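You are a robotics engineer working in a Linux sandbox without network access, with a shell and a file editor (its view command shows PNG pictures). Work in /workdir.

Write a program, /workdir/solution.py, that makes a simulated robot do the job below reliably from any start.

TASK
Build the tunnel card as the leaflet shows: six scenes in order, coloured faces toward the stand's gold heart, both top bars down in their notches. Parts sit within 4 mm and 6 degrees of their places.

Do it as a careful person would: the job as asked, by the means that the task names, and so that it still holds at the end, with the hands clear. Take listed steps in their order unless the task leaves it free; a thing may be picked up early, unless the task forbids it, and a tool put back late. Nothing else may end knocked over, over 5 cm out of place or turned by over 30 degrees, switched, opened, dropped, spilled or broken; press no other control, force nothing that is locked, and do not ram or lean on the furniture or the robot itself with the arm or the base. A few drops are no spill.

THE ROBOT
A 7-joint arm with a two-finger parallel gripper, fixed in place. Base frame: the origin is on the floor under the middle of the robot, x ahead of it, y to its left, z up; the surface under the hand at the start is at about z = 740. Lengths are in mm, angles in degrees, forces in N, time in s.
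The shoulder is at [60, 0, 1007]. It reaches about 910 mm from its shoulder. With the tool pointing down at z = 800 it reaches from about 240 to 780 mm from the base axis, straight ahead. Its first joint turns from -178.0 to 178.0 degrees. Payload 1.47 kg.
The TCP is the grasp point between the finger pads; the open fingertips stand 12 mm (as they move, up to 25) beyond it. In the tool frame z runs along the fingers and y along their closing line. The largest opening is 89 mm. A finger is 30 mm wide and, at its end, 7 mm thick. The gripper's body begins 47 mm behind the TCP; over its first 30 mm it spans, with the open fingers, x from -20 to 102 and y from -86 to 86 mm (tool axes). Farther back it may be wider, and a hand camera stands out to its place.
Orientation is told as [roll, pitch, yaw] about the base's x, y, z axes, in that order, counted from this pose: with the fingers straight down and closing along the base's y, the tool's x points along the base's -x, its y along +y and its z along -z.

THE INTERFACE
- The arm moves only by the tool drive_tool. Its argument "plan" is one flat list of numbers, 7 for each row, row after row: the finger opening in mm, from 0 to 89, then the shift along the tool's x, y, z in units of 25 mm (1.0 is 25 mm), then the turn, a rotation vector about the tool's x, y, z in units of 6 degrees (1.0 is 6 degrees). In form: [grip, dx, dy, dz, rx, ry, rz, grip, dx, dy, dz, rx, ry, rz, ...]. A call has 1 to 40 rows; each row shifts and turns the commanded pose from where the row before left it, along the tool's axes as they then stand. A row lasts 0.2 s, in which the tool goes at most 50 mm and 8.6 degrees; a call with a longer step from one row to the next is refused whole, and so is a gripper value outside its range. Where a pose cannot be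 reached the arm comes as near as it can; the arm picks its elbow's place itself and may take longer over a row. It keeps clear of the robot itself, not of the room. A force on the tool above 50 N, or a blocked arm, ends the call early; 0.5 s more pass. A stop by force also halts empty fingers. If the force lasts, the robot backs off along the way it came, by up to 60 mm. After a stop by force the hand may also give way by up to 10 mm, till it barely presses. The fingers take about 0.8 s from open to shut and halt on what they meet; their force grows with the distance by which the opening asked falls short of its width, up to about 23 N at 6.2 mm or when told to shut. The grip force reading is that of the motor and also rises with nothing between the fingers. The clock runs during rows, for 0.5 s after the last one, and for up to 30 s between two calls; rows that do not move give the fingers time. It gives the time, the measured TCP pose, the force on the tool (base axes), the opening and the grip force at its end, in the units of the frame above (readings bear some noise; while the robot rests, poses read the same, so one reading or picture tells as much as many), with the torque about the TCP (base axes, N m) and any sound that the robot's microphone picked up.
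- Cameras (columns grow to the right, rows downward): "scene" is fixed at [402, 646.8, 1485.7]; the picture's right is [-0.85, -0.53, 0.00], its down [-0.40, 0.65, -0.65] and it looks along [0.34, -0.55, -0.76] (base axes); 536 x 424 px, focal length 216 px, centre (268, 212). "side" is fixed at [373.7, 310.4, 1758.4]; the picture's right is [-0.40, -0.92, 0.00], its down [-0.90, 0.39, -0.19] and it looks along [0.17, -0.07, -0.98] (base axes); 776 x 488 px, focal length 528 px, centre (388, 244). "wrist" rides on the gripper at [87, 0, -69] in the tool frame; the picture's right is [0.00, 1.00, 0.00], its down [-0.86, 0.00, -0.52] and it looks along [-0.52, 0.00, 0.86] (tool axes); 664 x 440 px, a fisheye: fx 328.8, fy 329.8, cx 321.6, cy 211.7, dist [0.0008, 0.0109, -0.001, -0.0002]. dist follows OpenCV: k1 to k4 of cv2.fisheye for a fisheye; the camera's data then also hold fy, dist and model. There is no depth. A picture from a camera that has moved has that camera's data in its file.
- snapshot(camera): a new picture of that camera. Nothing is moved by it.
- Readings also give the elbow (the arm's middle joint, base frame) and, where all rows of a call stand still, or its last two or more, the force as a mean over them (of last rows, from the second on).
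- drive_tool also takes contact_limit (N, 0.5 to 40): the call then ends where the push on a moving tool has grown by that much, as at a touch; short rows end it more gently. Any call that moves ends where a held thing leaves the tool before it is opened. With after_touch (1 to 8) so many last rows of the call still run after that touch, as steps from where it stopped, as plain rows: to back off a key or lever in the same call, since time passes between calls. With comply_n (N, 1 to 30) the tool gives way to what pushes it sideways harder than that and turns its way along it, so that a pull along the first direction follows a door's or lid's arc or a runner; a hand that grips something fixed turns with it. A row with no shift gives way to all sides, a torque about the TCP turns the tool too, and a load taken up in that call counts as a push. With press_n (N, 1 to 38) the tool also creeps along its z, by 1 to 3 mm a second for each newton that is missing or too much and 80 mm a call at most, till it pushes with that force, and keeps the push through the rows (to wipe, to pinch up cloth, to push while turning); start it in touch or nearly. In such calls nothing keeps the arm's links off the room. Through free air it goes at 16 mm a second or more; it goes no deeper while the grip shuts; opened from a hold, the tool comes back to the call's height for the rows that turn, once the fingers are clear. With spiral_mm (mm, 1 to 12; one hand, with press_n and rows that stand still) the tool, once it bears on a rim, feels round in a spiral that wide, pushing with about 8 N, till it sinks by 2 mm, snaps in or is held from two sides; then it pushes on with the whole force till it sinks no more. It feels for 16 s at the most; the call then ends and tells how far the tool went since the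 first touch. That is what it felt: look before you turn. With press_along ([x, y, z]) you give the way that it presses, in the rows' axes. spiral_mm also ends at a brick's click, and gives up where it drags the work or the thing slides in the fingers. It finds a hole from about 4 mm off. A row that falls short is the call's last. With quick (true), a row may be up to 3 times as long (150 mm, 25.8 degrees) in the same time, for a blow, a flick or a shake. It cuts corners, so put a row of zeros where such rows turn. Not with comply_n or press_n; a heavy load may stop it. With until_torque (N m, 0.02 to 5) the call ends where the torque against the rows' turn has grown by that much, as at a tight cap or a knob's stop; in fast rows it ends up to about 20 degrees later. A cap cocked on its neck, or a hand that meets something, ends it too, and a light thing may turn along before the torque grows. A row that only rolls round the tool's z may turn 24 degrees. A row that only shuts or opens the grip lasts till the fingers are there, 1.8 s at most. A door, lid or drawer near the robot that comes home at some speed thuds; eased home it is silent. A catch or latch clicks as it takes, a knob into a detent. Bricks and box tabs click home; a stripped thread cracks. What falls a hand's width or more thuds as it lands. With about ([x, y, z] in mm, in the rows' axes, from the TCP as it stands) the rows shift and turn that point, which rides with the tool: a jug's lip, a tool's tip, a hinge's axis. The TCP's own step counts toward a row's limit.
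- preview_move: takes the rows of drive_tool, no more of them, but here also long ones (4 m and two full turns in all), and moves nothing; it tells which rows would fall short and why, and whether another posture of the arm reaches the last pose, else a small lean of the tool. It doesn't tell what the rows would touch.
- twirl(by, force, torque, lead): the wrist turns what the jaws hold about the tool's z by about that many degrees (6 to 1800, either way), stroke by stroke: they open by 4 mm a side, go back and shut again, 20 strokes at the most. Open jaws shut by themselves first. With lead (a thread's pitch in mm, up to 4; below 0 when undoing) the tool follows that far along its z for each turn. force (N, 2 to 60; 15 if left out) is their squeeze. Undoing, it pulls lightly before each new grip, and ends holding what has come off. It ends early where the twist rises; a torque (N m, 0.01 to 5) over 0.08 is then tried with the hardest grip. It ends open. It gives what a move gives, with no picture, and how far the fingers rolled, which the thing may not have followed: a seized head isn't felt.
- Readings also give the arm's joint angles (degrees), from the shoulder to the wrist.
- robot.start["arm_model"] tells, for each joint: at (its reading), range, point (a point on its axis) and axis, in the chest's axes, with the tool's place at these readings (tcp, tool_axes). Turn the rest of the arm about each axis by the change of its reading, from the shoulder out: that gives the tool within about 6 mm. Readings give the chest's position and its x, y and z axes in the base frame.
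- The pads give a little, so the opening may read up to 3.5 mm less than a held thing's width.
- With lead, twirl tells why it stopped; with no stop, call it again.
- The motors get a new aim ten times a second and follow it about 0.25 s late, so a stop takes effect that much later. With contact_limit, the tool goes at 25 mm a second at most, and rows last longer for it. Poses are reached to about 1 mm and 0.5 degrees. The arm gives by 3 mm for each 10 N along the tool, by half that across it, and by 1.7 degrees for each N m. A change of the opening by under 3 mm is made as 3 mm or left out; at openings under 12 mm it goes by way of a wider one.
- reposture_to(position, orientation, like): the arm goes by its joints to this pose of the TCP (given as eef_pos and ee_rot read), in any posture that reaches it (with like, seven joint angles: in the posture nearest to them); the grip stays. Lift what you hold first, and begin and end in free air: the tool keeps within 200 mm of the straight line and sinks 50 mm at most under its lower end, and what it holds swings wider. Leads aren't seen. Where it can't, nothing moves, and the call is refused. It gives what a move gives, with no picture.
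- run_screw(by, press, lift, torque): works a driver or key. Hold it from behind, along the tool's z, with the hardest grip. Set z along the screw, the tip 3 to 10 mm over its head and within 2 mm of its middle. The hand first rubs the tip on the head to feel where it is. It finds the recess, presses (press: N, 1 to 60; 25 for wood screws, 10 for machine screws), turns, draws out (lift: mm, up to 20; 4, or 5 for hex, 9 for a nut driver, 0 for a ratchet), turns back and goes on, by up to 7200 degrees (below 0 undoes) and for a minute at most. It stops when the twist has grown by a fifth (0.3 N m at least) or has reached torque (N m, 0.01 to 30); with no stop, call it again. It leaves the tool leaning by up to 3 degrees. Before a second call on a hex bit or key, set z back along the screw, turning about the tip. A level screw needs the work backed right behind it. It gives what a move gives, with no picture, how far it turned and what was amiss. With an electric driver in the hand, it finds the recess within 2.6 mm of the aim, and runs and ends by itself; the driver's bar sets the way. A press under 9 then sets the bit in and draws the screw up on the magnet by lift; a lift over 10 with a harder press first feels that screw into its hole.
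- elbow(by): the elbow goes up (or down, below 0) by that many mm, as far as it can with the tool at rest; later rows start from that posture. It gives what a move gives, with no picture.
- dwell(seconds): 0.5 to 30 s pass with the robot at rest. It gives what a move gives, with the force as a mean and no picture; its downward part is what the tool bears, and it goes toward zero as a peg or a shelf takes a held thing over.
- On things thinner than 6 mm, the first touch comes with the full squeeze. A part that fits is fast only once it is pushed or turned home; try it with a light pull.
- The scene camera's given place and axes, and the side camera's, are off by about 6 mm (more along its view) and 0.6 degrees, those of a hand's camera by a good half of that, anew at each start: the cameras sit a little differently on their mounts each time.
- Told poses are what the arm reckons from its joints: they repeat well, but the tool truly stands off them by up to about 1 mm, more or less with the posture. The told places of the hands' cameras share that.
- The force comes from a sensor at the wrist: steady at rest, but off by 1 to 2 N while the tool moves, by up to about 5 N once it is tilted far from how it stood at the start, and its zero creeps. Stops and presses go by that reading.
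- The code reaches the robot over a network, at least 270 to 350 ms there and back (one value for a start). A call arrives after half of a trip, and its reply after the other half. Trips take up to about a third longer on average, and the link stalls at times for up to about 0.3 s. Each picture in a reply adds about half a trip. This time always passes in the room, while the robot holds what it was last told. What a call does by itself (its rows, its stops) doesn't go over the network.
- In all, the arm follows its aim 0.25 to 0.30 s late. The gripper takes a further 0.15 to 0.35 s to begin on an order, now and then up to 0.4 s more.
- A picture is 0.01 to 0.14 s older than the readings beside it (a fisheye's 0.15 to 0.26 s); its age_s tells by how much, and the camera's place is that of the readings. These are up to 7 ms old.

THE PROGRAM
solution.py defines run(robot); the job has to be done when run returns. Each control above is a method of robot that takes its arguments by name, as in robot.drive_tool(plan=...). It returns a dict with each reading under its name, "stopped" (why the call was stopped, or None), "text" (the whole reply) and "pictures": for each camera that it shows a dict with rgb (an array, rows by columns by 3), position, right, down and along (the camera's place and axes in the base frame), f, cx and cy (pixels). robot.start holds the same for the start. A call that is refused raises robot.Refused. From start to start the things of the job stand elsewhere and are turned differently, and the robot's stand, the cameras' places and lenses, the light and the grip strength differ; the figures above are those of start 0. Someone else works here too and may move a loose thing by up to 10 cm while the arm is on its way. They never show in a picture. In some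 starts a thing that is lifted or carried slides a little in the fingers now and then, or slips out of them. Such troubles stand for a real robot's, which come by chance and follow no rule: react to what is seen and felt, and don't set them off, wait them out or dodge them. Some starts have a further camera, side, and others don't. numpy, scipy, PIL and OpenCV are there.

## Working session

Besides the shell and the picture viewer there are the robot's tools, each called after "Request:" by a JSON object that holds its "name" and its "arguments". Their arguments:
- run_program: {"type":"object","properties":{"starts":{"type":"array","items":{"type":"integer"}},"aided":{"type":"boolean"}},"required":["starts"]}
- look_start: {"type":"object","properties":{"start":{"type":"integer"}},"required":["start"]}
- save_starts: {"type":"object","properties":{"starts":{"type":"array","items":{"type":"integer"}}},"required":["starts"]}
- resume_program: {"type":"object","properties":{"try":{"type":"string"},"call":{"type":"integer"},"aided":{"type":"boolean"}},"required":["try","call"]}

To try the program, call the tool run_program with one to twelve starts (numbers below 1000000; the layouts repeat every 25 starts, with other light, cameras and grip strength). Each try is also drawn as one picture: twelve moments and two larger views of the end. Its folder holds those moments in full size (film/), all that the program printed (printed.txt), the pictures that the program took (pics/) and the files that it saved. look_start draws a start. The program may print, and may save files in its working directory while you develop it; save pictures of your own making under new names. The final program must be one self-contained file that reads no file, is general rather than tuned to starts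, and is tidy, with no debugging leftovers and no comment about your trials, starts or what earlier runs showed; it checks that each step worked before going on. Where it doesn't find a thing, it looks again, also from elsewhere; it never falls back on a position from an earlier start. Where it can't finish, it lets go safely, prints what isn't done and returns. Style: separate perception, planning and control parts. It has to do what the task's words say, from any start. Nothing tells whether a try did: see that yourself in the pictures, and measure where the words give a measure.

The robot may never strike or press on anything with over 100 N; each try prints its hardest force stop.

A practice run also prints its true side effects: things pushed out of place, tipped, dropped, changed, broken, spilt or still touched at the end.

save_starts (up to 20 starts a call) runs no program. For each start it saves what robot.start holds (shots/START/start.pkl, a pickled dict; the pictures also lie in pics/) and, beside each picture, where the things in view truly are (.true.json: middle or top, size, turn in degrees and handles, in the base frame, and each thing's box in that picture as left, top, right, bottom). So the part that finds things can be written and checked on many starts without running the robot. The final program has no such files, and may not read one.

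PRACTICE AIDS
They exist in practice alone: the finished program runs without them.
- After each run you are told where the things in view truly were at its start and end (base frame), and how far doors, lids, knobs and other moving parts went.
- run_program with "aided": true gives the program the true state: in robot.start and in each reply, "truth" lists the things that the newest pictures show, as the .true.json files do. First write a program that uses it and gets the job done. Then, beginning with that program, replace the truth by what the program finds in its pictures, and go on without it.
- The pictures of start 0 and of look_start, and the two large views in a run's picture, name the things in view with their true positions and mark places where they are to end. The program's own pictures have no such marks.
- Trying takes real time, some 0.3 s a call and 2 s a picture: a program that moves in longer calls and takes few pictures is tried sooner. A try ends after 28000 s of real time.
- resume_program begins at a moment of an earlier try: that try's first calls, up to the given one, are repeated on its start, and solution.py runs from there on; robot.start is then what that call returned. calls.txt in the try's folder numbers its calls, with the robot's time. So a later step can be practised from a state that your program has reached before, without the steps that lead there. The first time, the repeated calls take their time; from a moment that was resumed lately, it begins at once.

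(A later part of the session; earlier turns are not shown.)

```bash
cd /workdir && cat src/3_perception.py
```

```text
# ======================================================================================
# Perception
# ======================================================================================

# Hues as (log red/green, log blue/green), counted from the board's teal to cancel the light's cast.
HUES = (("teal", 0.02, -0.01), ("grey", 0.39, -0.03), ("timber", 0.60, -0.32), ("timber", 0.74, -0.20),
        ("navy", 0.15, 0.41), ("purple", 0.56, 0.41), ("green", -0.26, -0.25), ("red", 1.15, -0.03),
        ("pink", 0.77, 0.15), ("yellow", 0.40, -0.47))
COLOURS = [name for name, _, _ in HUES] + ["walnut"]      # walnut is timber darker than DARK
DARK = -0.32
TYPICAL_TEAL = np.array([-0.37, 0.03, 4.85], np.float32)

Edges = namedtuple("Edges", "picture points pixels normals missed")
Fit = namedtuple("Fit", "pose hits misses doubt")


class Picture:
    """A picture with its camera, and each pixel's colour class."""

    def __init__(self, shot, mount=np.eye(4), hand=None):
        axes = np.column_stack([shot["right"], shot["down"], shot["along"]])
        self.told = frame(shot["position"], Rotation.from_matrix(axes).as_matrix())
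        self.pose = self.told @ mount
        self.focal = np.array([shot["f"], shot.get("fy", shot["f"])])
        self.centre = np.array([shot["cx"], shot["cy"]])
        self.lens = np.r_[1.0, shot["dist"]] if shot.get("model") == "fisheye" else None
        self.hand = hand or Boxes.spanning()
        self.rgb = np.asarray(shot["rgb"], np.float32)
        self.size = np.array(self.rgb.shape[1::-1])
        logs = np.log(cv2.GaussianBlur(self.rgb, (0, 0), 0.8) + 8)
        tone = np.dstack([logs[..., 0] - logs[..., 1], logs[..., 2] - logs[..., 1], logs.mean(2)])
        teal = (tone[..., 0] < -0.24) & (np.abs(tone[..., 1]) < 0.17)
        tone -= np.median(tone[teal], axis=0) if teal.sum() > 1500 else TYPICAL_TEAL
        self.hue = np.argmin([(tone[..., 0] - a) ** 2 + (tone[..., 1] - b) ** 2 for _, a, b in HUES], axis=0)
        self.brightness = tone[..., 2].copy()
        self.hue[self.mask("timber") & (self.brightness < DARK)] = COLOURS.index("walnut")

    @property
    def eye(self):
        return self.pose[:3, 3]

    def mask(self, *colours):
        return np.array([name in colours for name in COLOURS])[self.hue]

    def _bend(self, angle):
        return angle * np.polynomial.polynomial.polyval(angle ** 2, self.lens)

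    def project(self, points, camera=None):
        camera = self.pose if camera is None else camera
        local = (points - camera[:3, 3]) @ camera[:3, :3]
        if self.lens is None:
            return local[..., :2] / local[..., 2:] * self.focal + self.centre
        radius = norm(local[..., :2], axis=-1, keepdims=True) + 1e-9
        return local[..., :2] / radius * self._bend(np.arctan2(radius, local[..., 2:])) * self.focal + self.centre

    def rays(self, pixels):
        flat = (pixels - self.centre) / self.focal
        if self.lens is None:
            return unit(np.c_[flat, np.ones(len(flat))]) @ self.pose[:3, :3].T
        angles = np.linspace(0, 1.6, 200)
        angle = np.interp(norm(flat, axis=1), self._bend(angles), angles)
        return np.c_[unit(flat) * np.sin(angle)[:, None], np.cos(angle)] @ self.pose[:3, :3].T

    def on_level(self, pixels, height):
        """Where the pixels' rays come down to a height."""
        rays = self.rays(pixels)
        return self.eye + rays * (height - self.eye[2]) / np.minimum(rays[:, 2:], -0.05)

    def holds(self, pixels, border=8):
        inside = ((pixels > border) & (pixels < self.size - border)).all(-1)
        return inside if self.lens is None else inside & (norm((pixels - self.centre) / self.focal, axis=-1) < 1.0)

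    def sees(self, points, screens):
        return self.holds(self.project(points)) & ~(screens + self.hand).crossed(self.eye, points, margin=2.5)

    def share(self, mask, points, screens):
        """How many of the points that are in sight lie on the mask, and how many are in sight."""
        seen = points[self.sees(points, screens)]
        return np.array([sample(mask, self.project(seen)).sum() if len(seen) else 0.0, len(seen)])


def sample(image, pixels):
    grid = pixels.reshape(-1, pixels.shape[-2], 2).astype(np.float32)
    values = cv2.remap(image.astype(np.float32, copy=False), grid, None, cv2.INTER_LINEAR)
    return values.reshape(pixels.shape[:-1] + image.shape[2:])


def pixels_of(mask):
    return np.argwhere(mask)[:, ::-1].astype(float)


def opened(mask, size):
    return cv2.morphologyEx(mask.astype(np.uint8), cv2.MORPH_OPEN, np.ones((size, size), np.uint8)) > 0


# ---- Fine poses, from the outlines of known shapes


def find_steps(picture, colours, pixels, normals, reach, against=None):
    """Finds where the colours end along each normal. Gives the places, which count, and where the colours lack."""
    offsets = np.arange(-reach - 4, reach + 4.1, 0.5)
    lines = pixels[:, None] + offsets[:, None] * normals[:, None]
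    own = sample(picture.mask(*colours), lines)
    other = 1 - own if against is None else sample(picture.mask(*against), lines)
    inside, outside = (own[:, 2:-14] + own[:, 4:-12]) / 2, (other[:, 12:-4] + other[:, 14:-2]) / 2
    rows = np.arange(len(pixels))
    best = (inside + outside - 0.02 * np.abs(offsets[8:-8])).argmax(1)
    across = normals[:, None, ::-1] * (1, -1)
    profile = np.mean([sample(picture.rgb, lines + side * across) for side in (-1, 0, 1)], axis=0)
    window = profile[rows[:, None], best[:, None] + np.arange(1, 16)]
    contrast = window[:, -1] - window[:, 0]
    blend = ((window - window[:, :1]) * contrast[:, None]).sum(2) / ((contrast ** 2).sum(1)[:, None] + 1e-6)
    place = offsets[best + 8] + 3.5 - 0.5 * (blend.clip(-0.2, 1.2).sum(1) - 0.5)
    found = (inside[rows, best] > 0.7) & (outside[rows, best] > 0.45) & (norm(contrast, axis=1) > 14)
    lacking = own[:, len(offsets) // 2 - 7:len(offsets) // 2 - 2].max(1) < 0.3
    return pixels + place[:, None] * normals, found, lacking


def find_edges(picture, body, pose, screens, reach):
    """Looks for a body's outline near where this pose puts it."""
    eye = carry(inv(pose), picture.eye)
    points, along = body.edges
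    outward = unit(np.cross(along, points - eye))
    one_side, other_side = (body.shape.crossed(eye, points + side * outward, beyond=True) for side in (0.3, -0.3))
    outward[one_side] *= -1
    keep = (one_side != other_side) & ~body.shape.crossed(eye, points + 2.5 * outward, beyond=True)
    keep &= body.shape.crossed(eye, points - 2.5 * outward, beyond=True)
    keep &= picture.sees(carry(pose, points), screens)
    if not keep.any():
        return Edges(picture, np.zeros((0, 3)), np.zeros((0, 2)), np.zeros((0, 2)), 0)
    points = points[keep]
    pixels, ahead, out = (picture.project(carry(pose, points + 0.5 * way)) for way in (0, along[keep], outward[keep]))
    normals = unit(ahead - pixels)[:, ::-1] * (1, -1)
    normals *= np.sign(((out - pixels) * normals).sum(1, keepdims=True))
    against = None if isinstance(body, Plate) else ("grey",) if "teal" in body.colours else ("teal",)
    places, found, lacking = find_steps(picture, body.colours_from(eye), pixels, normals, reach, against)
    return Edges(picture, points[found], places[found], normals[found], int(lacking.sum()))


def edge_errors(edges, pose, camera=None):
    return ((edges.picture.project(carry(pose, edges.points), camera) - edges.pixels) * edges.normals).sum(1)


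def refine(body, guess, pictures, screens, spread, pivot=(0, 0, 0)):
    """Fits a body's outline to the pictures; spread tells how far each freedom may be from the guess."""
    def pose(scaled):
        return guess @ shift(*pivot) @ motion(scaled * spread) @ inv(shift(*pivot))

    def errors(scaled):
        return np.concatenate([[]] + [edge_errors(edges, pose(scaled)) for edges in found])

    state = np.zeros(6)
    for reach, scale in ((12, 3.0), (6, 1.0), (2.5, 0.6), (1.5, 0.6)):
        found = [find_edges(picture, body, pose(state), screens, reach) for picture in pictures]
        result = least_squares(lambda scaled: np.r_[errors(scaled), scaled], state, loss="soft_l1", f_scale=scale)
        state = result.x
    slope = result.jac[:-6] / spread
    doubt = np.sqrt(np.diag(inv(slope.T @ slope + np.diag(1 / np.square(spread)))))
    return Fit(pose(state), int((np.abs(errors(state)) < 1.3).sum()), sum(edges.missed for edges in found), doubt)


def is_sound(fit, hits=25, doubt=1.0):
    return fit is not None and fit.hits >= hits and fit.misses <= 0.15 * fit.hits and fit.doubt[:3].max() < doubt


def calibrate(scene, pictures):
    """Fits the board, the stand and the hand camera's mount together, and gives the mount."""
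    board, stand = scene.board.pose, scene.stand.pose
    spread = np.array([20, 20, 5, 20, 20, 5, 5, 4, 4, 6, 0.4, 0.4, 0.4])

    def unpack(scaled):
        v = scaled * spread
        on_board = board @ motion([v[0], v[1], v[6], 0, 0, v[2]])
        return {scene.board: on_board, scene.fixtures: on_board,
                scene.stand: stand @ motion([v[3], v[4], v[6], 0, 0, v[5]])}, motion(v[7:])

    def errors(scaled):
        poses, mount = unpack(scaled)
        return np.concatenate([edge_errors(edges, poses[body], edges.picture.told @ mount)
                               * (1.0 if body is scene.stand else 0.5) for body, edges in found] + [scaled])

    state = np.zeros(len(spread))
    for reach, scale in ((14, 3.0), (7, 1.0), (3, 0.5), (1.5, 0.5)):
        found = [(body, find_edges(picture, body, pose, scene.things([body]), reach))
                 for picture in pictures for body, pose in unpack(state)[0].items()]
        state = least_squares(errors, state, loss="soft_l1", f_scale=scale).x
        poses, mount = unpack(state)
        for picture in pictures:
            picture.pose = picture.told @ mount
    scene.set_board(poses[scene.board])
    scene.set_stand(poses[scene.stand])
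    return mount


# ---- Rough poses, from coloured areas


def find_board(pictures):
    """The pose of the largest teal area on the table, and its size; None if there is none."""
    cell, span = 5.0, 1300.0
    grid = np.zeros((int(2 * span / cell),) * 2, np.uint8)
    for picture in pictures:
        points = picture.on_level(pixels_of(opened(picture.mask("teal"), 3)), TABLE_HEIGHT + BOARD_THICKNESS)
        cells = ((points[norm(points[:, :2], axis=1) < span - cell, :2] + span) / cell).astype(int)
        grid[cells[:, 1], cells[:, 0]] = 1
    grid = opened(cv2.morphologyEx(grid, cv2.MORPH_CLOSE, np.ones((3, 3), np.uint8)), 3)
    count, labels, stats, _ = cv2.connectedComponentsWithStats(grid.astype(np.uint8))
    if count < 2 or stats[1:, cv2.CC_STAT_AREA].max() * cell ** 2 < 20000:
        return None
    area = pixels_of(labels == 1 + stats[1:, cv2.CC_STAT_AREA].argmax())
    centre, size, heading = cv2.minAreaRect(((area + 0.5) * cell - span).astype(np.float32))
    pose = shift(*centre, TABLE_HEIGHT + BOARD_THICKNESS) @ turn(z=heading + (90 if size[0] > size[1] else 0))
    return pose if pose[:2, 0] @ pose[:2, 3] > 0 else pose @ turn(z=180), np.sort(size)


Clue = namedtuple("Clue", "picture rays distances")
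STRIDE = 3


def gather_clue(picture, body, scene):
    """The rays that nothing but this body explains, and each pixel's distance from where the body may be."""
    def thinned(mask):
        return mask[::STRIDE, ::STRIDE]

    def covered_by(shape, margin):
        return shape.crossed(picture.eye, picture.eye + rays, margin, beyond=True).reshape(grey.shape)

    grey, timber, walnut = (thinned(picture.mask(colour)) for colour in ("grey", "timber", "walnut"))
    bright = thinned(picture.brightness)
    pixels = pixels_of(np.ones_like(grey)) * STRIDE
    rays, board = picture.rays(pixels), scene.board.pose
    blind = covered_by(picture.hand, 3) | ~picture.holds(pixels, 2).reshape(grey.shape)
    others = [part for part in scene.parts if part is not body and part.pose is not None]
    cards = covered_by(Boxes.joined(part.boxes for part in others if part.is_card), 3)
    wood = covered_by(Boxes.joined([scene.fixtures.boxes] + [part.boxes for part in others if not part.is_card]), 2.5)
    on_board = covered_by(scene.board.boxes, -3)
    near_board = covered_by(Boxes.spanning((TABLE_FRONT + 4, 185, -520, 520, -9, -8)).placed(board), 0)
    if body is scene.stand:
        own, possible = walnut & near_board & ~wood, ~thinned(picture.mask("teal"))
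    else:
        stand = covered_by(scene.stand.boxes, 2.5)
        if body.is_card:
            face = thinned(picture.mask(*body.colours))
            back = grey & on_board & ~cards & ~wood & (~stand | (bright > 0)) & ~covered_by(BOARD_LABEL.placed(board), 0)
            own, possible = face | back, face | grey | cards | wood | stand
        else:
            own, possible = timber & near_board & ~wood & (~stand | (bright > -0.2)), timber | cards | walnut & ~stand
    distances = cv2.distanceTransform((~(possible | blind)).astype(np.uint8), cv2.DIST_L2, 3) * STRIDE
    return Clue(picture, rays[opened(own & ~blind, 2).ravel()], distances)


def densest_spot(clues, scene):
    """The place above the board that most of the clues' rays pass; None if there are too few."""
    grid = np.mgrid[-220:220:15, -520:520:15, 5:140:30].reshape(3, -1).T
    spots, votes = carry(scene.board.pose, grid), np.zeros(len(grid))
    for clue in clues:
        rays, ways = clue.rays[::1 + len(clue.rays) // 300], spots - clue.picture.eye
        off = (ways ** 2).sum(1)[:, None] - (ways @ rays.T) ** 2
        votes += np.sqrt(np.exp(-off / (2 * 45.0 ** 2)).sum(1) * len(clue.rays) / max(len(rays), 1))
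    return spots[votes.argmax()] if votes.max() > 6 else None


def mismatch(body, clues, poses, floor):
    """For many poses at once: how badly the body covers its rays and keeps to where it may be."""
    def penalty(distance):
        return (distance / (distance + 5) + np.minimum(distance, 80) / 250).mean(1)

    ends = np.vstack([body.shape.centre - body.shape.half, body.shape.centre + body.shape.half])
    middle, half = (ends.min(0) + ends.max(0)) / 2, np.ptp(ends, axis=0) / 2
    axes, places = poses[:, :3, :3], poses[:, :3, 3]
    points = body.solid_points() @ axes.transpose(0, 2, 1) + places[:, None]
    total = np.maximum(floor - points[..., 2].min(1), 0) / 20
    for picture, rays, distances in clues:
        if len(rays) > 10:
            ways = rays[::1 + len(rays) // 120] @ axes
            eye = (picture.eye - places)[:, None] @ axes - middle
            i, j = [1, 2, 0], [2, 0, 1]
            a, b = ways[..., i], ways[..., j]
            apart = np.abs(eye[..., i] * b - eye[..., j] * a) - half[i] * np.abs(b) - half[j] * np.abs(a)
            total += penalty(np.maximum((apart / (np.hypot(a, b) + 1e-9)).max(2), 0)) * min(len(rays) / 150, 1)
        pixels = picture.project(points)
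        total += penalty(sample(distances, pixels / STRIDE) * norm(points - picture.eye, axis=2) / picture.focal[0])
    return total


def search_pose(body, clues, spot, scene):
    """The best pose near a spot, by a random search that narrows down; the stand stays flat on the board."""
    random = np.random.default_rng(0)
    free = np.ones(6) if isinstance(body, Plate) else np.array([1.0, 1, 0, 0, 0, 1])

    def jittered(poses, distance, angle):
        steps = random.normal(size=(len(poses), 6)) * free * random.uniform(0.2, 1.3, (len(poses), 1))
        moved = poses.copy()
        moved[:, :3, :3] = Rotation.from_rotvec(steps[:, 3:] * angle, degrees=True).as_matrix() @ poses[:, :3, :3]
        moved[:, :3, 3] += steps[:, :3] * distance
        return moved

    floor = scene.level - BOARD_THICKNESS - 2
    seed = frame(np.r_[spot[:2], spot[2] if free.all() else scene.level])
    poses = jittered(np.tile(seed, (1500, 1, 1)), 30, 150)
    costs = mismatch(body, clues, poses, floor)
    for size, count in zip(np.geomspace(20, 0.7, 36), np.geomspace(150, 4, 36).astype(int)):
        best = costs.argsort()[:count]
        brood = 450 // count
        family = jittered(np.repeat(poses[best], brood, axis=0), size, size)
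        family[::brood] = poses[best]
        costs = mismatch(body, clues, family, floor)
        chosen = costs.reshape(count, brood).argmin(1) + np.arange(count) * brood
        poses, costs = family[chosen], costs[chosen]
    return poses[costs.argmin()]


# ---- The things of the job

FLAT_SPREAD = np.array([4, 4, 0.01, 0.001, 0.001, 2.0])
STANDING_SPREAD = np.array([6, 0.5, 4, 3, 2, 0.2])
SEATED_SPREAD = np.array([3, 5, 3, 3, 2, 2.0])
FREE_SPREAD = np.array([6, 6, 6, 5, 5, 5.0])
HELD_SPREAD = np.array([1, 4, 0, 0, 0, 1.0])
SINKING_SPREAD = np.array([0, 100, 0, 0, 0, 0.0])


def track_stand(scene, pictures, guess):
    riders = [part.shape.placed(guess @ inv(scene.stand.pose) @ part.pose) for part in scene.parts if part.seated]
    screens = scene.things([scene.stand] + [part for part in scene.parts if part.seated]) + Boxes.joined(riders)
    return refine(scene.stand, guess, pictures, screens, FLAT_SPREAD)


def search_stand(scene, pictures):
    """Fits the stand wherever it is now, facing about as before; None if it isn't seen."""
    clues = [gather_clue(picture, scene.stand, scene) for picture in pictures]
    spot = densest_spot(clues, scene)
    if spot is None:
        return None
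    rough = search_pose(scene.stand, clues, spot, scene)
    guesses = [rough @ turn(z=angle) for angle in (0, 90, 180, 270)]
    fits = [track_stand(scene, pictures, track_stand(scene, pictures, guess).pose)
            for guess in guesses if guess[:3, 0] @ scene.stand.pose[:3, 0] > 0]
    return max(fits, key=lambda fit: fit.hits - fit.misses)


def update_stand(scene, pictures):
    """Brings the stand's pose up to date, and tells whether the pictures bear it out."""
    fit = track_stand(scene, pictures, scene.stand.pose)
    if difference(fit.pose, scene.stand.pose)[0] > 2:
        fit = track_stand(scene, pictures, fit.pose)
    if not is_sound(fit) and fit.misses > 8:
        fit = search_stand(scene, pictures)
    if is_sound(fit, hits=40, doubt=0.4):
        scene.set_stand(fit.pose)
    return is_sound(fit, hits=15, doubt=1.5) and difference(fit.pose, scene.stand.pose)[0] < 2.5


def shows_heart(scene, pictures, pose):
    """Whether the gold heart is where this pose of the stand puts it."""
    points = carry(pose, HEART + np.mgrid[0:1, -2:3, -2:3].reshape(3, -1).T)
    gold, seen = sum((picture.share(picture.mask("yellow"), points, scene.things([scene.stand]))
                      for picture in pictures if carry(inv(pose), picture.eye)[0] < HEART[0] - 40), np.zeros(2))
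    return gold > 0.3 * max(seen, 10)


def identify_cards(scene, pictures):
    """Tells by colour which card stands in which slot; a card that isn't seen there is left without a pose."""
    model, slots = scene.cards[0], scene.slots()
    strip = model.solid_points()
    strip = strip[strip[:, 1] > model.half[1] - 12]
    shares = np.zeros((len(scene.cards), len(slots)))
    for (i, card), (j, slot) in product(enumerate(scene.cards), enumerate(slots)):
        screens = Boxes.joined(model.shape.placed(other) for other in slots if other is not slot)
        hits, seen = sum(picture.share(picture.mask(*card.colours), carry(slot, strip), screens) for picture in pictures)
        shares[i, j] = hits / max(seen, 5)
    for i, j in zip(*linear_sum_assignment(-shares)):
        scene.cards[i].pose = slots[j] if shares[i, j] > 0.25 else None


def fit_standing(scene, part, pictures):
    """Fits a plate that stands on its lower edge near its expected pose."""
    spread = SEATED_SPREAD if part.seated else STANDING_SPREAD
    return refine(part, part.pose, pictures, scene.things([part]), spread, pivot=(0, -part.half[1], 0))


def find_roughly(scene, part, pictures):
    return densest_spot([gather_clue(picture, part, scene) for picture in pictures], scene)


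def fit_anyhow(scene, part, pictures):
    """Fits a plate that may lie or lean in any way; None if it isn't seen."""
    clues = [gather_clue(picture, part, scene) for picture in pictures]
    spot = densest_spot(clues, scene)
    if spot is None:
        return None
    pose, screens = search_pose(part, clues, spot, scene), scene.things([part])
    if part.is_card and face_evidence(part, pose, pictures, screens) < 0:
        pose = pose @ turn(y=180)
    fit = refine(part, pose, pictures, screens, FREE_SPREAD)
    ways_up = (fit.pose, fit.pose @ turn(z=180))
    return fit._replace(pose=max(ways_up, key=lambda way: notch_evidence(part, way, pictures, screens)))


def face_evidence(card, pose, pictures, screens):
    """Positive if the pictures show the coloured face on the side where this pose has it."""
    points, evidence = carry(pose, card.solid_points()), 0.0
    for picture in pictures:
        coloured, grey = (picture.share(picture.mask(*colours), points, screens)[0]
                          for colours in (card.colours, ("grey",)))
        evidence += (coloured - grey) * unit(carry(inv(pose), picture.eye))[2]
    return evidence


def notch_evidence(part, pose, pictures, screens):
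    """Positive if the pictures show gaps where this pose has the notches."""
    evidence = 0.0
    for picture in pictures:
        gaps, left, right = (carry(pose, part.notch_points() + (step, 0, 0)) for step in (0, -11, 11))
        seen = picture.sees(gaps, screens) & picture.sees(left, screens) & picture.sees(right, screens)
        gaps, left, right = (np.log(sample(picture.rgb, picture.project(points)) + 8) for points in (gaps, left, right))
        contrast = np.minimum(norm(gaps - left, axis=1), norm(gaps - right, axis=1)).clip(0, 0.4)
        evidence += (contrast[seen] - 0.12).sum() * abs(unit(carry(inv(pose), picture.eye))[2])
    return evidence


def outer_corner(picture, card, pose):
    """The corner of a held card that stands out farthest from the hand, in the card's frame."""
    corners = np.array(list(product((-1, 1), (-1, 1), (0,)))) * card.half
    return corners[picture.project(carry(pose, corners))[:, 1].argmin()]


def find_held_corner(picture, card, pose):
    """The pixel at which a held card, seen edge-on, ends; None if it isn't seen."""
    column, row = picture.project(carry(pose, outer_corner(picture, card, pose))).round().astype(int)
    band = np.zeros(picture.hue.shape, np.uint8)
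    band[:, max(column - 14, 0):column + 15] = picture.mask(*card.colours)[:, max(column - 14, 0):column + 15]
    _, labels = cv2.connectedComponents(band)
    stem = labels[max(row + 45, 0):row + 110]
    if np.count_nonzero(stem) < 60:
        return None
    rim = pixels_of(labels == np.bincount(stem[stem > 0]).argmax())
    top = rim[:, 1].min()
    tip = np.array([[rim[(rim[:, 1] > top) & (rim[:, 1] < top + 6), 0].mean(), top]])
    place, found, _ = find_steps(picture, card.colours, tip, np.array([[0.0, -1.0]]), 1.5)
    return None if top < 5 else place[0] if found[0] else tip[0]


def fit_held(picture, card, pose, pixel, spread, pivot):
    """The likeliest pose of a held card whose outer corner is seen at this pixel."""
    def moved(scaled):
        return pose @ shift(*pivot) @ motion(scaled * spread) @ inv(shift(*pivot))

    def errors(scaled):
        return np.r_[(picture.project(carry(moved(scaled), corner)) - pixel)[1] / 0.4, scaled]

    corner = outer_corner(picture, card, pose)
    return moved(least_squares(errors, np.zeros(6)).x)
```

```bash
cd /workdir && cat src/4_planning.py
```

```text
# ======================================================================================
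# Planning
# ======================================================================================

# The tool in the part's frame once it is held, and as the fingers shut; their opening before that,
# and the width between them after.
Grip = namedtuple("Grip", "in_part at_pick opening width depth")

# How a part is lowered into a place: from which height down to which, how deep the place is,
# and the offsets along and across the part that are tried when it meets the rim.
Fitting = namedtuple("Fitting", "hover stop depth offsets")
GROOVE = Fitting(44, -6, 30, ((0, 0), (2.5, 0), (-2.5, 0), (0, 1.5), (0, -1.5), (5, 0), (-5, 0), (0, 0)))
NOTCHES = Fitting(36, 10, 19, ((0, 0), (1.3, 0), (-1.3, 0), (0, 1.3), (0, -1.3), (2.6, 0), (-2.6, 0)))
SLOT = Fitting(40, -10, RAIL_HEIGHT, ((0, 0), (0, 1.2), (0, -1.2), (0, 2.4), (0, -2.4), (0, 0)))
SURFACE = Fitting(25, -8, np.inf, ((0, 0),))

Place = namedtuple("Place", "pose fitting")
Transfer = namedtuple("Transfer", "grip pick place")

FROM_TOP = frame(axes=np.column_stack([X, Z, -Y]))
RELEASE_PLAY = 11.0
STEEPEST_LEAN = 62.0
REGRIP_COST = 45.0


def tool_at(position, heading, lean=(0, 0)):
    """A tool pose with the camera on the heading's side, its back leaning by these angles toward x and y."""
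    return shift(*position) @ turn(-lean[1], lean[0]) @ turn(z=heading + 180) @ TOOL_DOWN


def stance(pose):
    """Position, heading and lean of a tool pose, with the heading that the wrist can turn to."""
    lean = -unit(pose[:2, 2]) * leaning(pose)
    twist = bearing(pose[:3, 0] @ turn(-lean[1], lean[0])[:3, :3]) - bearing(pose[:3, 3])
    return np.r_[pose[:3, 3], bearing(pose[:3, 3]) + (twist + 180) % 360 - 180, lean]


def leaning(pose):
    return angle_between(pose[:3, 2], -Z)


def twisting(pose):
    return abs(stance(pose)[3] - bearing(pose[:3, 3]))


def backed_off(pose, distance):
    return pose @ shift(z=-distance)


def straightened(part):
    """The pose that a part takes in upright fingers, if it stands almost upright; else its pose as it is."""
    normal, foot = part.pose[:3, 2], carry(part.pose, (0, -part.half[1], 0))
    if angle_between(part.pose[:3, 1], Z) > 5:
        return part.pose
    return part.standing(shift(*foot) @ turn(z=bearing(-normal)))


def pinch(part, edge, along, slant, depth, side, pitch, play):
    """A grip on both faces, entering over an edge; with a pitch, one finger scoops under that edge."""
    thickness, tip = 2 * part.half[2], fingertip(2 * part.half[2])
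    entry = turn(z=90 * edge) @ shift(along, part.half[(edge + 1) % 2]) @ turn(z=slant) @ FROM_TOP
    opening = depth * np.tan(np.radians(abs(pitch))) + thickness / np.cos(np.radians(pitch)) + 2 * play
    at_pick = entry @ shift(z=depth / 2) @ turn(x=pitch) @ shift(z=depth / 2 - tip)
    return Grip(entry @ shift(z=depth - tip) @ turn(z=side), at_pick @ turn(z=side), max(opening, 13), thickness, depth)


def clasp(bar, face, along, roll, side, play):
    """A grip on the long edges of a bar that lies on its face."""
    width, depth = 2 * bar.half[1], 2 * bar.half[2] - 1.2
    entry = shift(along) @ turn(x=face) @ shift(z=depth - bar.half[2])
    back = shift(z=-fingertip(width)) @ turn(z=side)
    return Grip(entry @ back, entry @ turn(x=roll) @ back, width + 2 * play, width, depth)


def grip_options(part, pose):
    """Every grip worth a thought for a part in this pose, as its cost and a function that makes it."""
    depths = (34, 30, 26, 22, 14, 9) if part.is_card else (22, 16, 11)
    for edge, slant, pitch in product(range(4), (0, -15, 15, -30, 30, -37, 37, -45, 45), range(-45, 46, 15)):
        lean = leaning(pose @ pinch(part, edge, 0, slant, 10, 0, pitch, 0).at_pick)
        if lean > STEEPEST_LEAN:
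            continue
        length, inward = part.half[edge % 2], np.sin(np.radians(slant))
        for share, depth, side, (play, tight) in product(
                (0, -0.2, 0.2, -0.36, 0.36, -0.6, 0.6, -0.85, 0.85, -1, 1), depths, (0, 180),
                ((9, 0), (5.5, 8)) if pitch == 0 else ((3.5, 0), (2, 8))):
            middle = abs(share * length + 0.7 * depth * inward)
            if middle < length - 4 and (pitch == 0 or depth <= 22):
                cost = depths[0] - depth + 0.5 * (abs(pitch) + middle) + 0.1 * (abs(slant) + lean) + tight
                yield cost, partial(pinch, part, edge, share * length, slant, depth, side, pitch, play)
    if not part.is_card:
        for face, along, roll, side, (play, tight) in product(
                (0, 180), (0, -22, 22, -44, 44), (0, -15, 15), (0, 180), ((7, 0), (3, 8))):
            yield 0.15 * abs(along) + 0.5 * abs(roll) + tight, partial(clasp, part, face, along, roll, side, play)


def is_scoop(grip):
    return difference(grip.in_part, grip.at_pick)[1] > 1


def suits_seat(grip):
    """Whether a grip is deep, square and from the top, so that the part can go straight to its seat."""
    return grip.depth >= 22 and not is_scoop(grip) and grip.in_part[1, 2] < -0.6


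class Planner:
    """Finds views and routes that are in reach and clear of the scene."""

    def __init__(self, scene, start):
        self.scene = scene
        model = start["arm_model"]
        shoulder, elbow, wrist = np.array(model["point"])[[1, 3, 5]]
        self.shoulder = start["chest position"] + shoulder @ np.array(start["chest axes"])
        self.arm_length = norm(elbow - shoulder) + norm(wrist - elbow)
        self.hand_length = (model["tcp"] - wrist) @ model["axis"][6]
        self.wrist_offset = norm(np.cross(model["tcp"] - wrist, model["axis"][6]))

    def in_reach(self, *poses):
        for pose in poses:
            way = backed_off(pose, self.hand_length)[:3, 3] - self.shoulder
            stretch = np.hypot(way @ pose[:3, 2], norm(way @ pose[:3, :2]) - self.wrist_offset)
            if stretch > self.arm_length - 5 or norm(way[:2]) < 230 or twisting(pose) > 160:
                return False
        return True

    def above_all(self, pose, load, gap):
        """The pose, raised as far as needed for the load to pass over everything."""
        return raised(pose, max(0, self.scene.things().heights()[1] + gap - load.placed(pose).heights()[0]))

    def route(self, start, goal, load):
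        """Poses from above the start to above the goal, with as much headroom as the reach allows."""
        level = [tool_at(v[:3], v[3], v[4:]) for v in np.linspace(stance(start), stance(goal), 6)]
        for gap in (30, 22, 15):
            poses = [self.above_all(pose, load, gap) for pose in level]
            if self.in_reach(*poses):
                break
        return poses

    def viewpoint(self, spot, heading, lean, distance, load):
        """A pose that points the hand at a spot, leaning as asked or as the reach requires; None if there is none."""
        inward, obstacles = unit((self.shoulder - spot)[:2]), self.scene.obstacles()
        for extra, farther in product(sorted(range(-42, 49, 6), key=abs), (0, 30, 60)):
            pose = backed_off(tool_at(spot, heading, lean + extra * inward), distance + farther)
            way_in = interpolate(self.above_all(pose, load, 15), pose, 40, 90)
            if self.in_reach(self.above_all(pose, load, 15), pose) \
                    and min(load.placed(step).gap(obstacles) for step in way_in) >= 15:
                return pose
        return None


def seats(scene, part):
    """Its places in the stand; a bar fits either way round."""
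    seat = scene.stand.pose @ part.seat
    return [Place(seat, GROOVE)] if part.is_card else [Place(seat @ turn(y=way), NOTCHES) for way in (0, 180)]


def regrips_needed(pose):
    """How often a plate in this pose has to be put down and taken anew before it can go to its seat."""
    return round(angle_between(pose[:3, 1], Z) / 90) if abs(pose[2, 2]) < 0.2 else 2.5


def rests(scene, part, clasped):
    """Free places to put a part down, in order to take it anew."""
    board = scene.board.pose
    if part.is_card:
        places = [Place(board @ shift(x, y, part.half[(quarters + 1) % 2]) @ turn(z=way) @ FACING_FRONT
                        @ turn(z=90 * quarters), SLOT)
                  for quarters, way, x, y in product(range(4), (0, 180), RACK_SLOTS, RACKS)]
    elif clasped:
        places = [Place(board @ shift(RACK_SLOTS[1], y, RAIL_HEIGHT + part.half[2]) @ turn(z=90) @ turn(y=way), SURFACE)
                  for way, y in product((0, 180), RACKS)]
    else:
        # A bar held upside down is put down aslant, so that it comes to lie on its face.
        upsets = (np.eye(4), turn(z=180) @ turn(x=35), turn(z=180) @ turn(x=-35))
        places = [Place(part.standing(board @ shift(-90, y) @ turn(z=way)) @ upset, SURFACE)
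                  for upset, way, y in product(upsets, (0, 180), (-290, -225, 225, 290))]
    others = scene.things([part, scene.fixtures])
    return [place for place in places if part.shape.placed(place.pose).gap(others) > 12]


class TransferPlanner:
    """Finds grips and places that bring one part into its seat, or nearer to that."""

    def __init__(self, planner, part, ignoring=(), away_from=None):
        """With away_from, the part is only to be put out of the way of that other one."""
        self.planner, self.part, scene = planner, part, planner.scene
        self.obstacles = scene.obstacles([part, *ignoring])
        self.seats = seats(scene, part) if away_from is None else []
        self.rests = {clasped: [place for place in rests(scene, part, clasped)
                                if away_from is None or norm((place.pose - away_from.pose)[:2, 3]) > 200]
                      for clasped in (False, True)}

    def can_let_go(self, grip, place, start):
        goal = place.pose @ grip.in_part
        lowest, hand = raised(goal, max(place.fitting.stop, 0)), hand_shape(grip.width + RELEASE_PLAY)
        return (self.planner.in_reach(lowest) and hand.placed(lowest).gap(self.obstacles) > 0
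                and self.planner.in_reach(*self.planner.route(start, goal, hand + self.part.shape.placed(inv(grip.in_part)))))

    def best_place(self, grip, start, origin=None):
        """The best place for the part in this grip, as (cost, place); without an origin, only rests count."""
        options = [(0, place) for place in self.seats if origin is not None and suits_seat(grip)]
        for place in self.rests[grip.width > 2 * self.part.half[2]]:
            regrips = regrips_needed(place.pose)
            cost = REGRIP_COST * (1 + regrips) + (5 if place.pose[:2, 2] @ place.pose[:2, 3] > 1 else 0)
            if origin is not None and regrips >= regrips_needed(origin):
                cost += np.inf if norm((place.pose - origin)[:3, 3]) < 25 else 2 * REGRIP_COST
            options.append((cost, place))
        options = [(cost + 0.02 * norm((place.pose - start)[:2, 3]) + 0.03 * twisting(place.pose @ grip.in_part), place)
                   for cost, place in options if cost < np.inf and leaning(place.pose @ grip.in_part) <= 50]
        return next((option for option in sorted(options, key=lambda option: option[0])
                     if self.can_let_go(grip, option[1], start)), None)

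    def room_to_pick(self, pose, grip):
        """The hand's clearance on its way to a grip and up again; negative if that is barred or out of reach."""
        planner, pick, hand = self.planner, pose @ grip.at_pick, hand_shape(grip.opening)
        before = backed_off(pick, grip.depth + 12)
        if hand.placed(pick).gap(self.obstacles) < 0 or leaning(pick) > STEEPEST_LEAN:
            return -1
        entry, part = planner.above_all(before, hand, 15), self.part.shape.placed(pose)
        way_in = [pick, backed_off(pick, grip.depth / 2), before] + interpolate(before, entry, 30, 90)
        way_out = interpolate(pick, planner.above_all(pick, hand, 0), 30, 90)
        if not planner.in_reach(pick, before, entry) or any(hand.placed(step).gap(part) < 1.5 for step in way_in):
            return -1
        return min(hand.placed(step).gap(self.obstacles) for step in way_in + way_out)

    def transfers(self, pose):
        """The transfers from this pose, the best first; each is worked out only when it may be the next."""
        queue = [(cost, order, how) for order, (cost, how) in enumerate(grip_options(self.part, pose))]
        heapq.heapify(queue)
        while queue:
            cost, order, item = heapq.heappop(queue)
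            if isinstance(item, Transfer):
                yield item
            elif not isinstance(item, Grip):
                grip = item()
                heapq.heappush(queue, (cost + (0 if suits_seat(grip) else REGRIP_COST), order, grip))
            else:
                pick, room = pose @ item.at_pick, self.room_to_pick(pose, item)
                best = self.best_place(item, pick, pose) if room > 0 else None
                if best is not None:
                    cost += best[0] - (0 if suits_seat(item) else REGRIP_COST) + 0.03 * twisting(pick) + 4 * max(0, 4 - room)
                    heapq.heappush(queue, (cost, order, Transfer(item, pick, best[1])))


def find_blocker(planner, part):
    """A waiting part that keeps the hand from this one; None if no such part is to blame."""
    near = [other for other in planner.scene.parts if other is not part and other.pose is not None
            and not other.seated and norm((other.pose - part.pose)[:2, 3]) < 250]
    transfer = next(TransferPlanner(planner, part, near).transfers(part.pose), None) if near else None
    if transfer is None:
        return None
    return next((other for other in near if TransferPlanner(planner, part, set(near) - {other})
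                 .room_to_pick(part.pose, transfer.grip) <= 0), None)


def sliding_way(planner, part):
    """Shifts that take a fallen part round the things: a card till it juts over the table's edge, a bar into the open."""
    scene, cell = planner.scene, 15.0
    board = scene.board.pose
    start = carry(inv(board), part.pose[:3, 3])
    on_board = (np.abs(start[:2]) < BOARD_HALF).all()
    lying = shift(*part.pose[:2, 3], scene.level + (4 if on_board else -5)) @ turn(z=bearing(part.pose[:3, 0]))
    others = scene.things([part]) if on_board else scene.things([part]) + scene.board.boxes
    front = (-BOARD_HALF[0] if on_board else TABLE_FRONT) + 10
    limits = BOARD_HALF - 10 if on_board else BOARD_HALF + 200

    def shifted(node):
        return board[:3, :3] @ (max(start[0] + cell * node[0], front) - start[0], cell * node[1], 0)

    def is_goal(node, room):
        if not part.is_card:
            return room >= 20
        rim = part.pose[:3, 3] + shifted(node) - 50 * board[:3, 0]
        return start[0] + cell * node[0] <= front and room > 2 and planner.in_reach(
            backed_off(tool_at(rim, bearing(rim) + 90, -50 * board[:2, 0]), 60))

    queue, done = [(0.0, [(0, 0)])], set()
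    while queue:
        cost, nodes = heapq.heappop(queue)
        node = nodes[-1]
        if node in done:
            continue
        done.add(node)
        room = part.shape.placed(shift(*shifted(node)) @ lying).gap(others)
        if norm(shifted(node)) > 12 and is_goal(node, room):
            return [shifted(node) for node in nodes]
        for step in product((-1, 0, 1), repeat=2):
            ahead = (node[0] + step[0], node[1] + step[1])
            x, y = start[:2] + cell * np.array(ahead)
            if front - cell < x < max(limits[0], start[0] + 1) and abs(y) < max(limits[1], abs(start[1]) + 1):
                heapq.heappush(queue, (cost + norm(step) * (1 + 0.3 * max(0, 8 - room)), nodes + [ahead]))
    return []


def drags(planner, part):
    """Ways to slide a fallen part with the shut fingertips pressed on it, as lists of tool poses, the best first."""
    scene, hand, way = planner.scene, hand_shape(0), sliding_way(planner, part)[:16]
    if not way:
        return
    obstacles, (w, h, t) = scene.obstacles([part]), part.half
    spots = [(u, v) for u in (-0.8 * w, -0.4 * w, 0, 0.4 * w, 0.8 * w) for v in (10 - h, h - 10)] + [(7 - w, 0), (w - 7, 0)]
    tips = [(x, y, fingertip(0)) for x in (-16, 16) for y in (-6.5, 6.5)]
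    leans = [(0, 0)] + [size * turn(z=angle)[:2, 0] for size in (20, 35, 48) for angle in range(0, 360, 45)]
    options = []
    for spot, lean, heading in product(spots, leans, range(-90, 180, 45)):
        point = carry(part.pose, (*spot, t * np.sign(part.pose[2, 2])))
        ends = carry(tool_at((0, 0, 0), heading, lean), tips)
        press = tool_at(point - ends[ends[:, 2] < ends[:, 2].min() + 1.5].mean(0), heading, lean)
        behind = carry(inv(scene.board.pose), point + way[-1])[0] + BOARD_HALF[0]
        off_centre = norm(np.cross(point - part.pose[:3, 3], unit(way[-1])))
        options.append((norm(lean) + 0.1 * twisting(press) + 0.3 * off_centre + 10 * max(0, 20 - behind), press))
    for least in (len(way), min(5, len(way)), 2):
        for _, press in sorted(options, key=lambda option: option[0]):
            above = planner.above_all(press, hand, 15)
            if planner.in_reach(press, above) and hand.placed(raised(press, 4)).gap(part.boxes) > 0 \
                    and all(hand.placed(step).gap(obstacles) > 1 for step in interpolate(press, above, 30, 90)):
                poses = list(takewhile(lambda pose: planner.in_reach(pose) and hand.placed(raised(pose, 1)).gap(obstacles) > 1,
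                                       (shift(*step) @ press for step in way)))
                if len(poses) >= least:
                    yield poses
```

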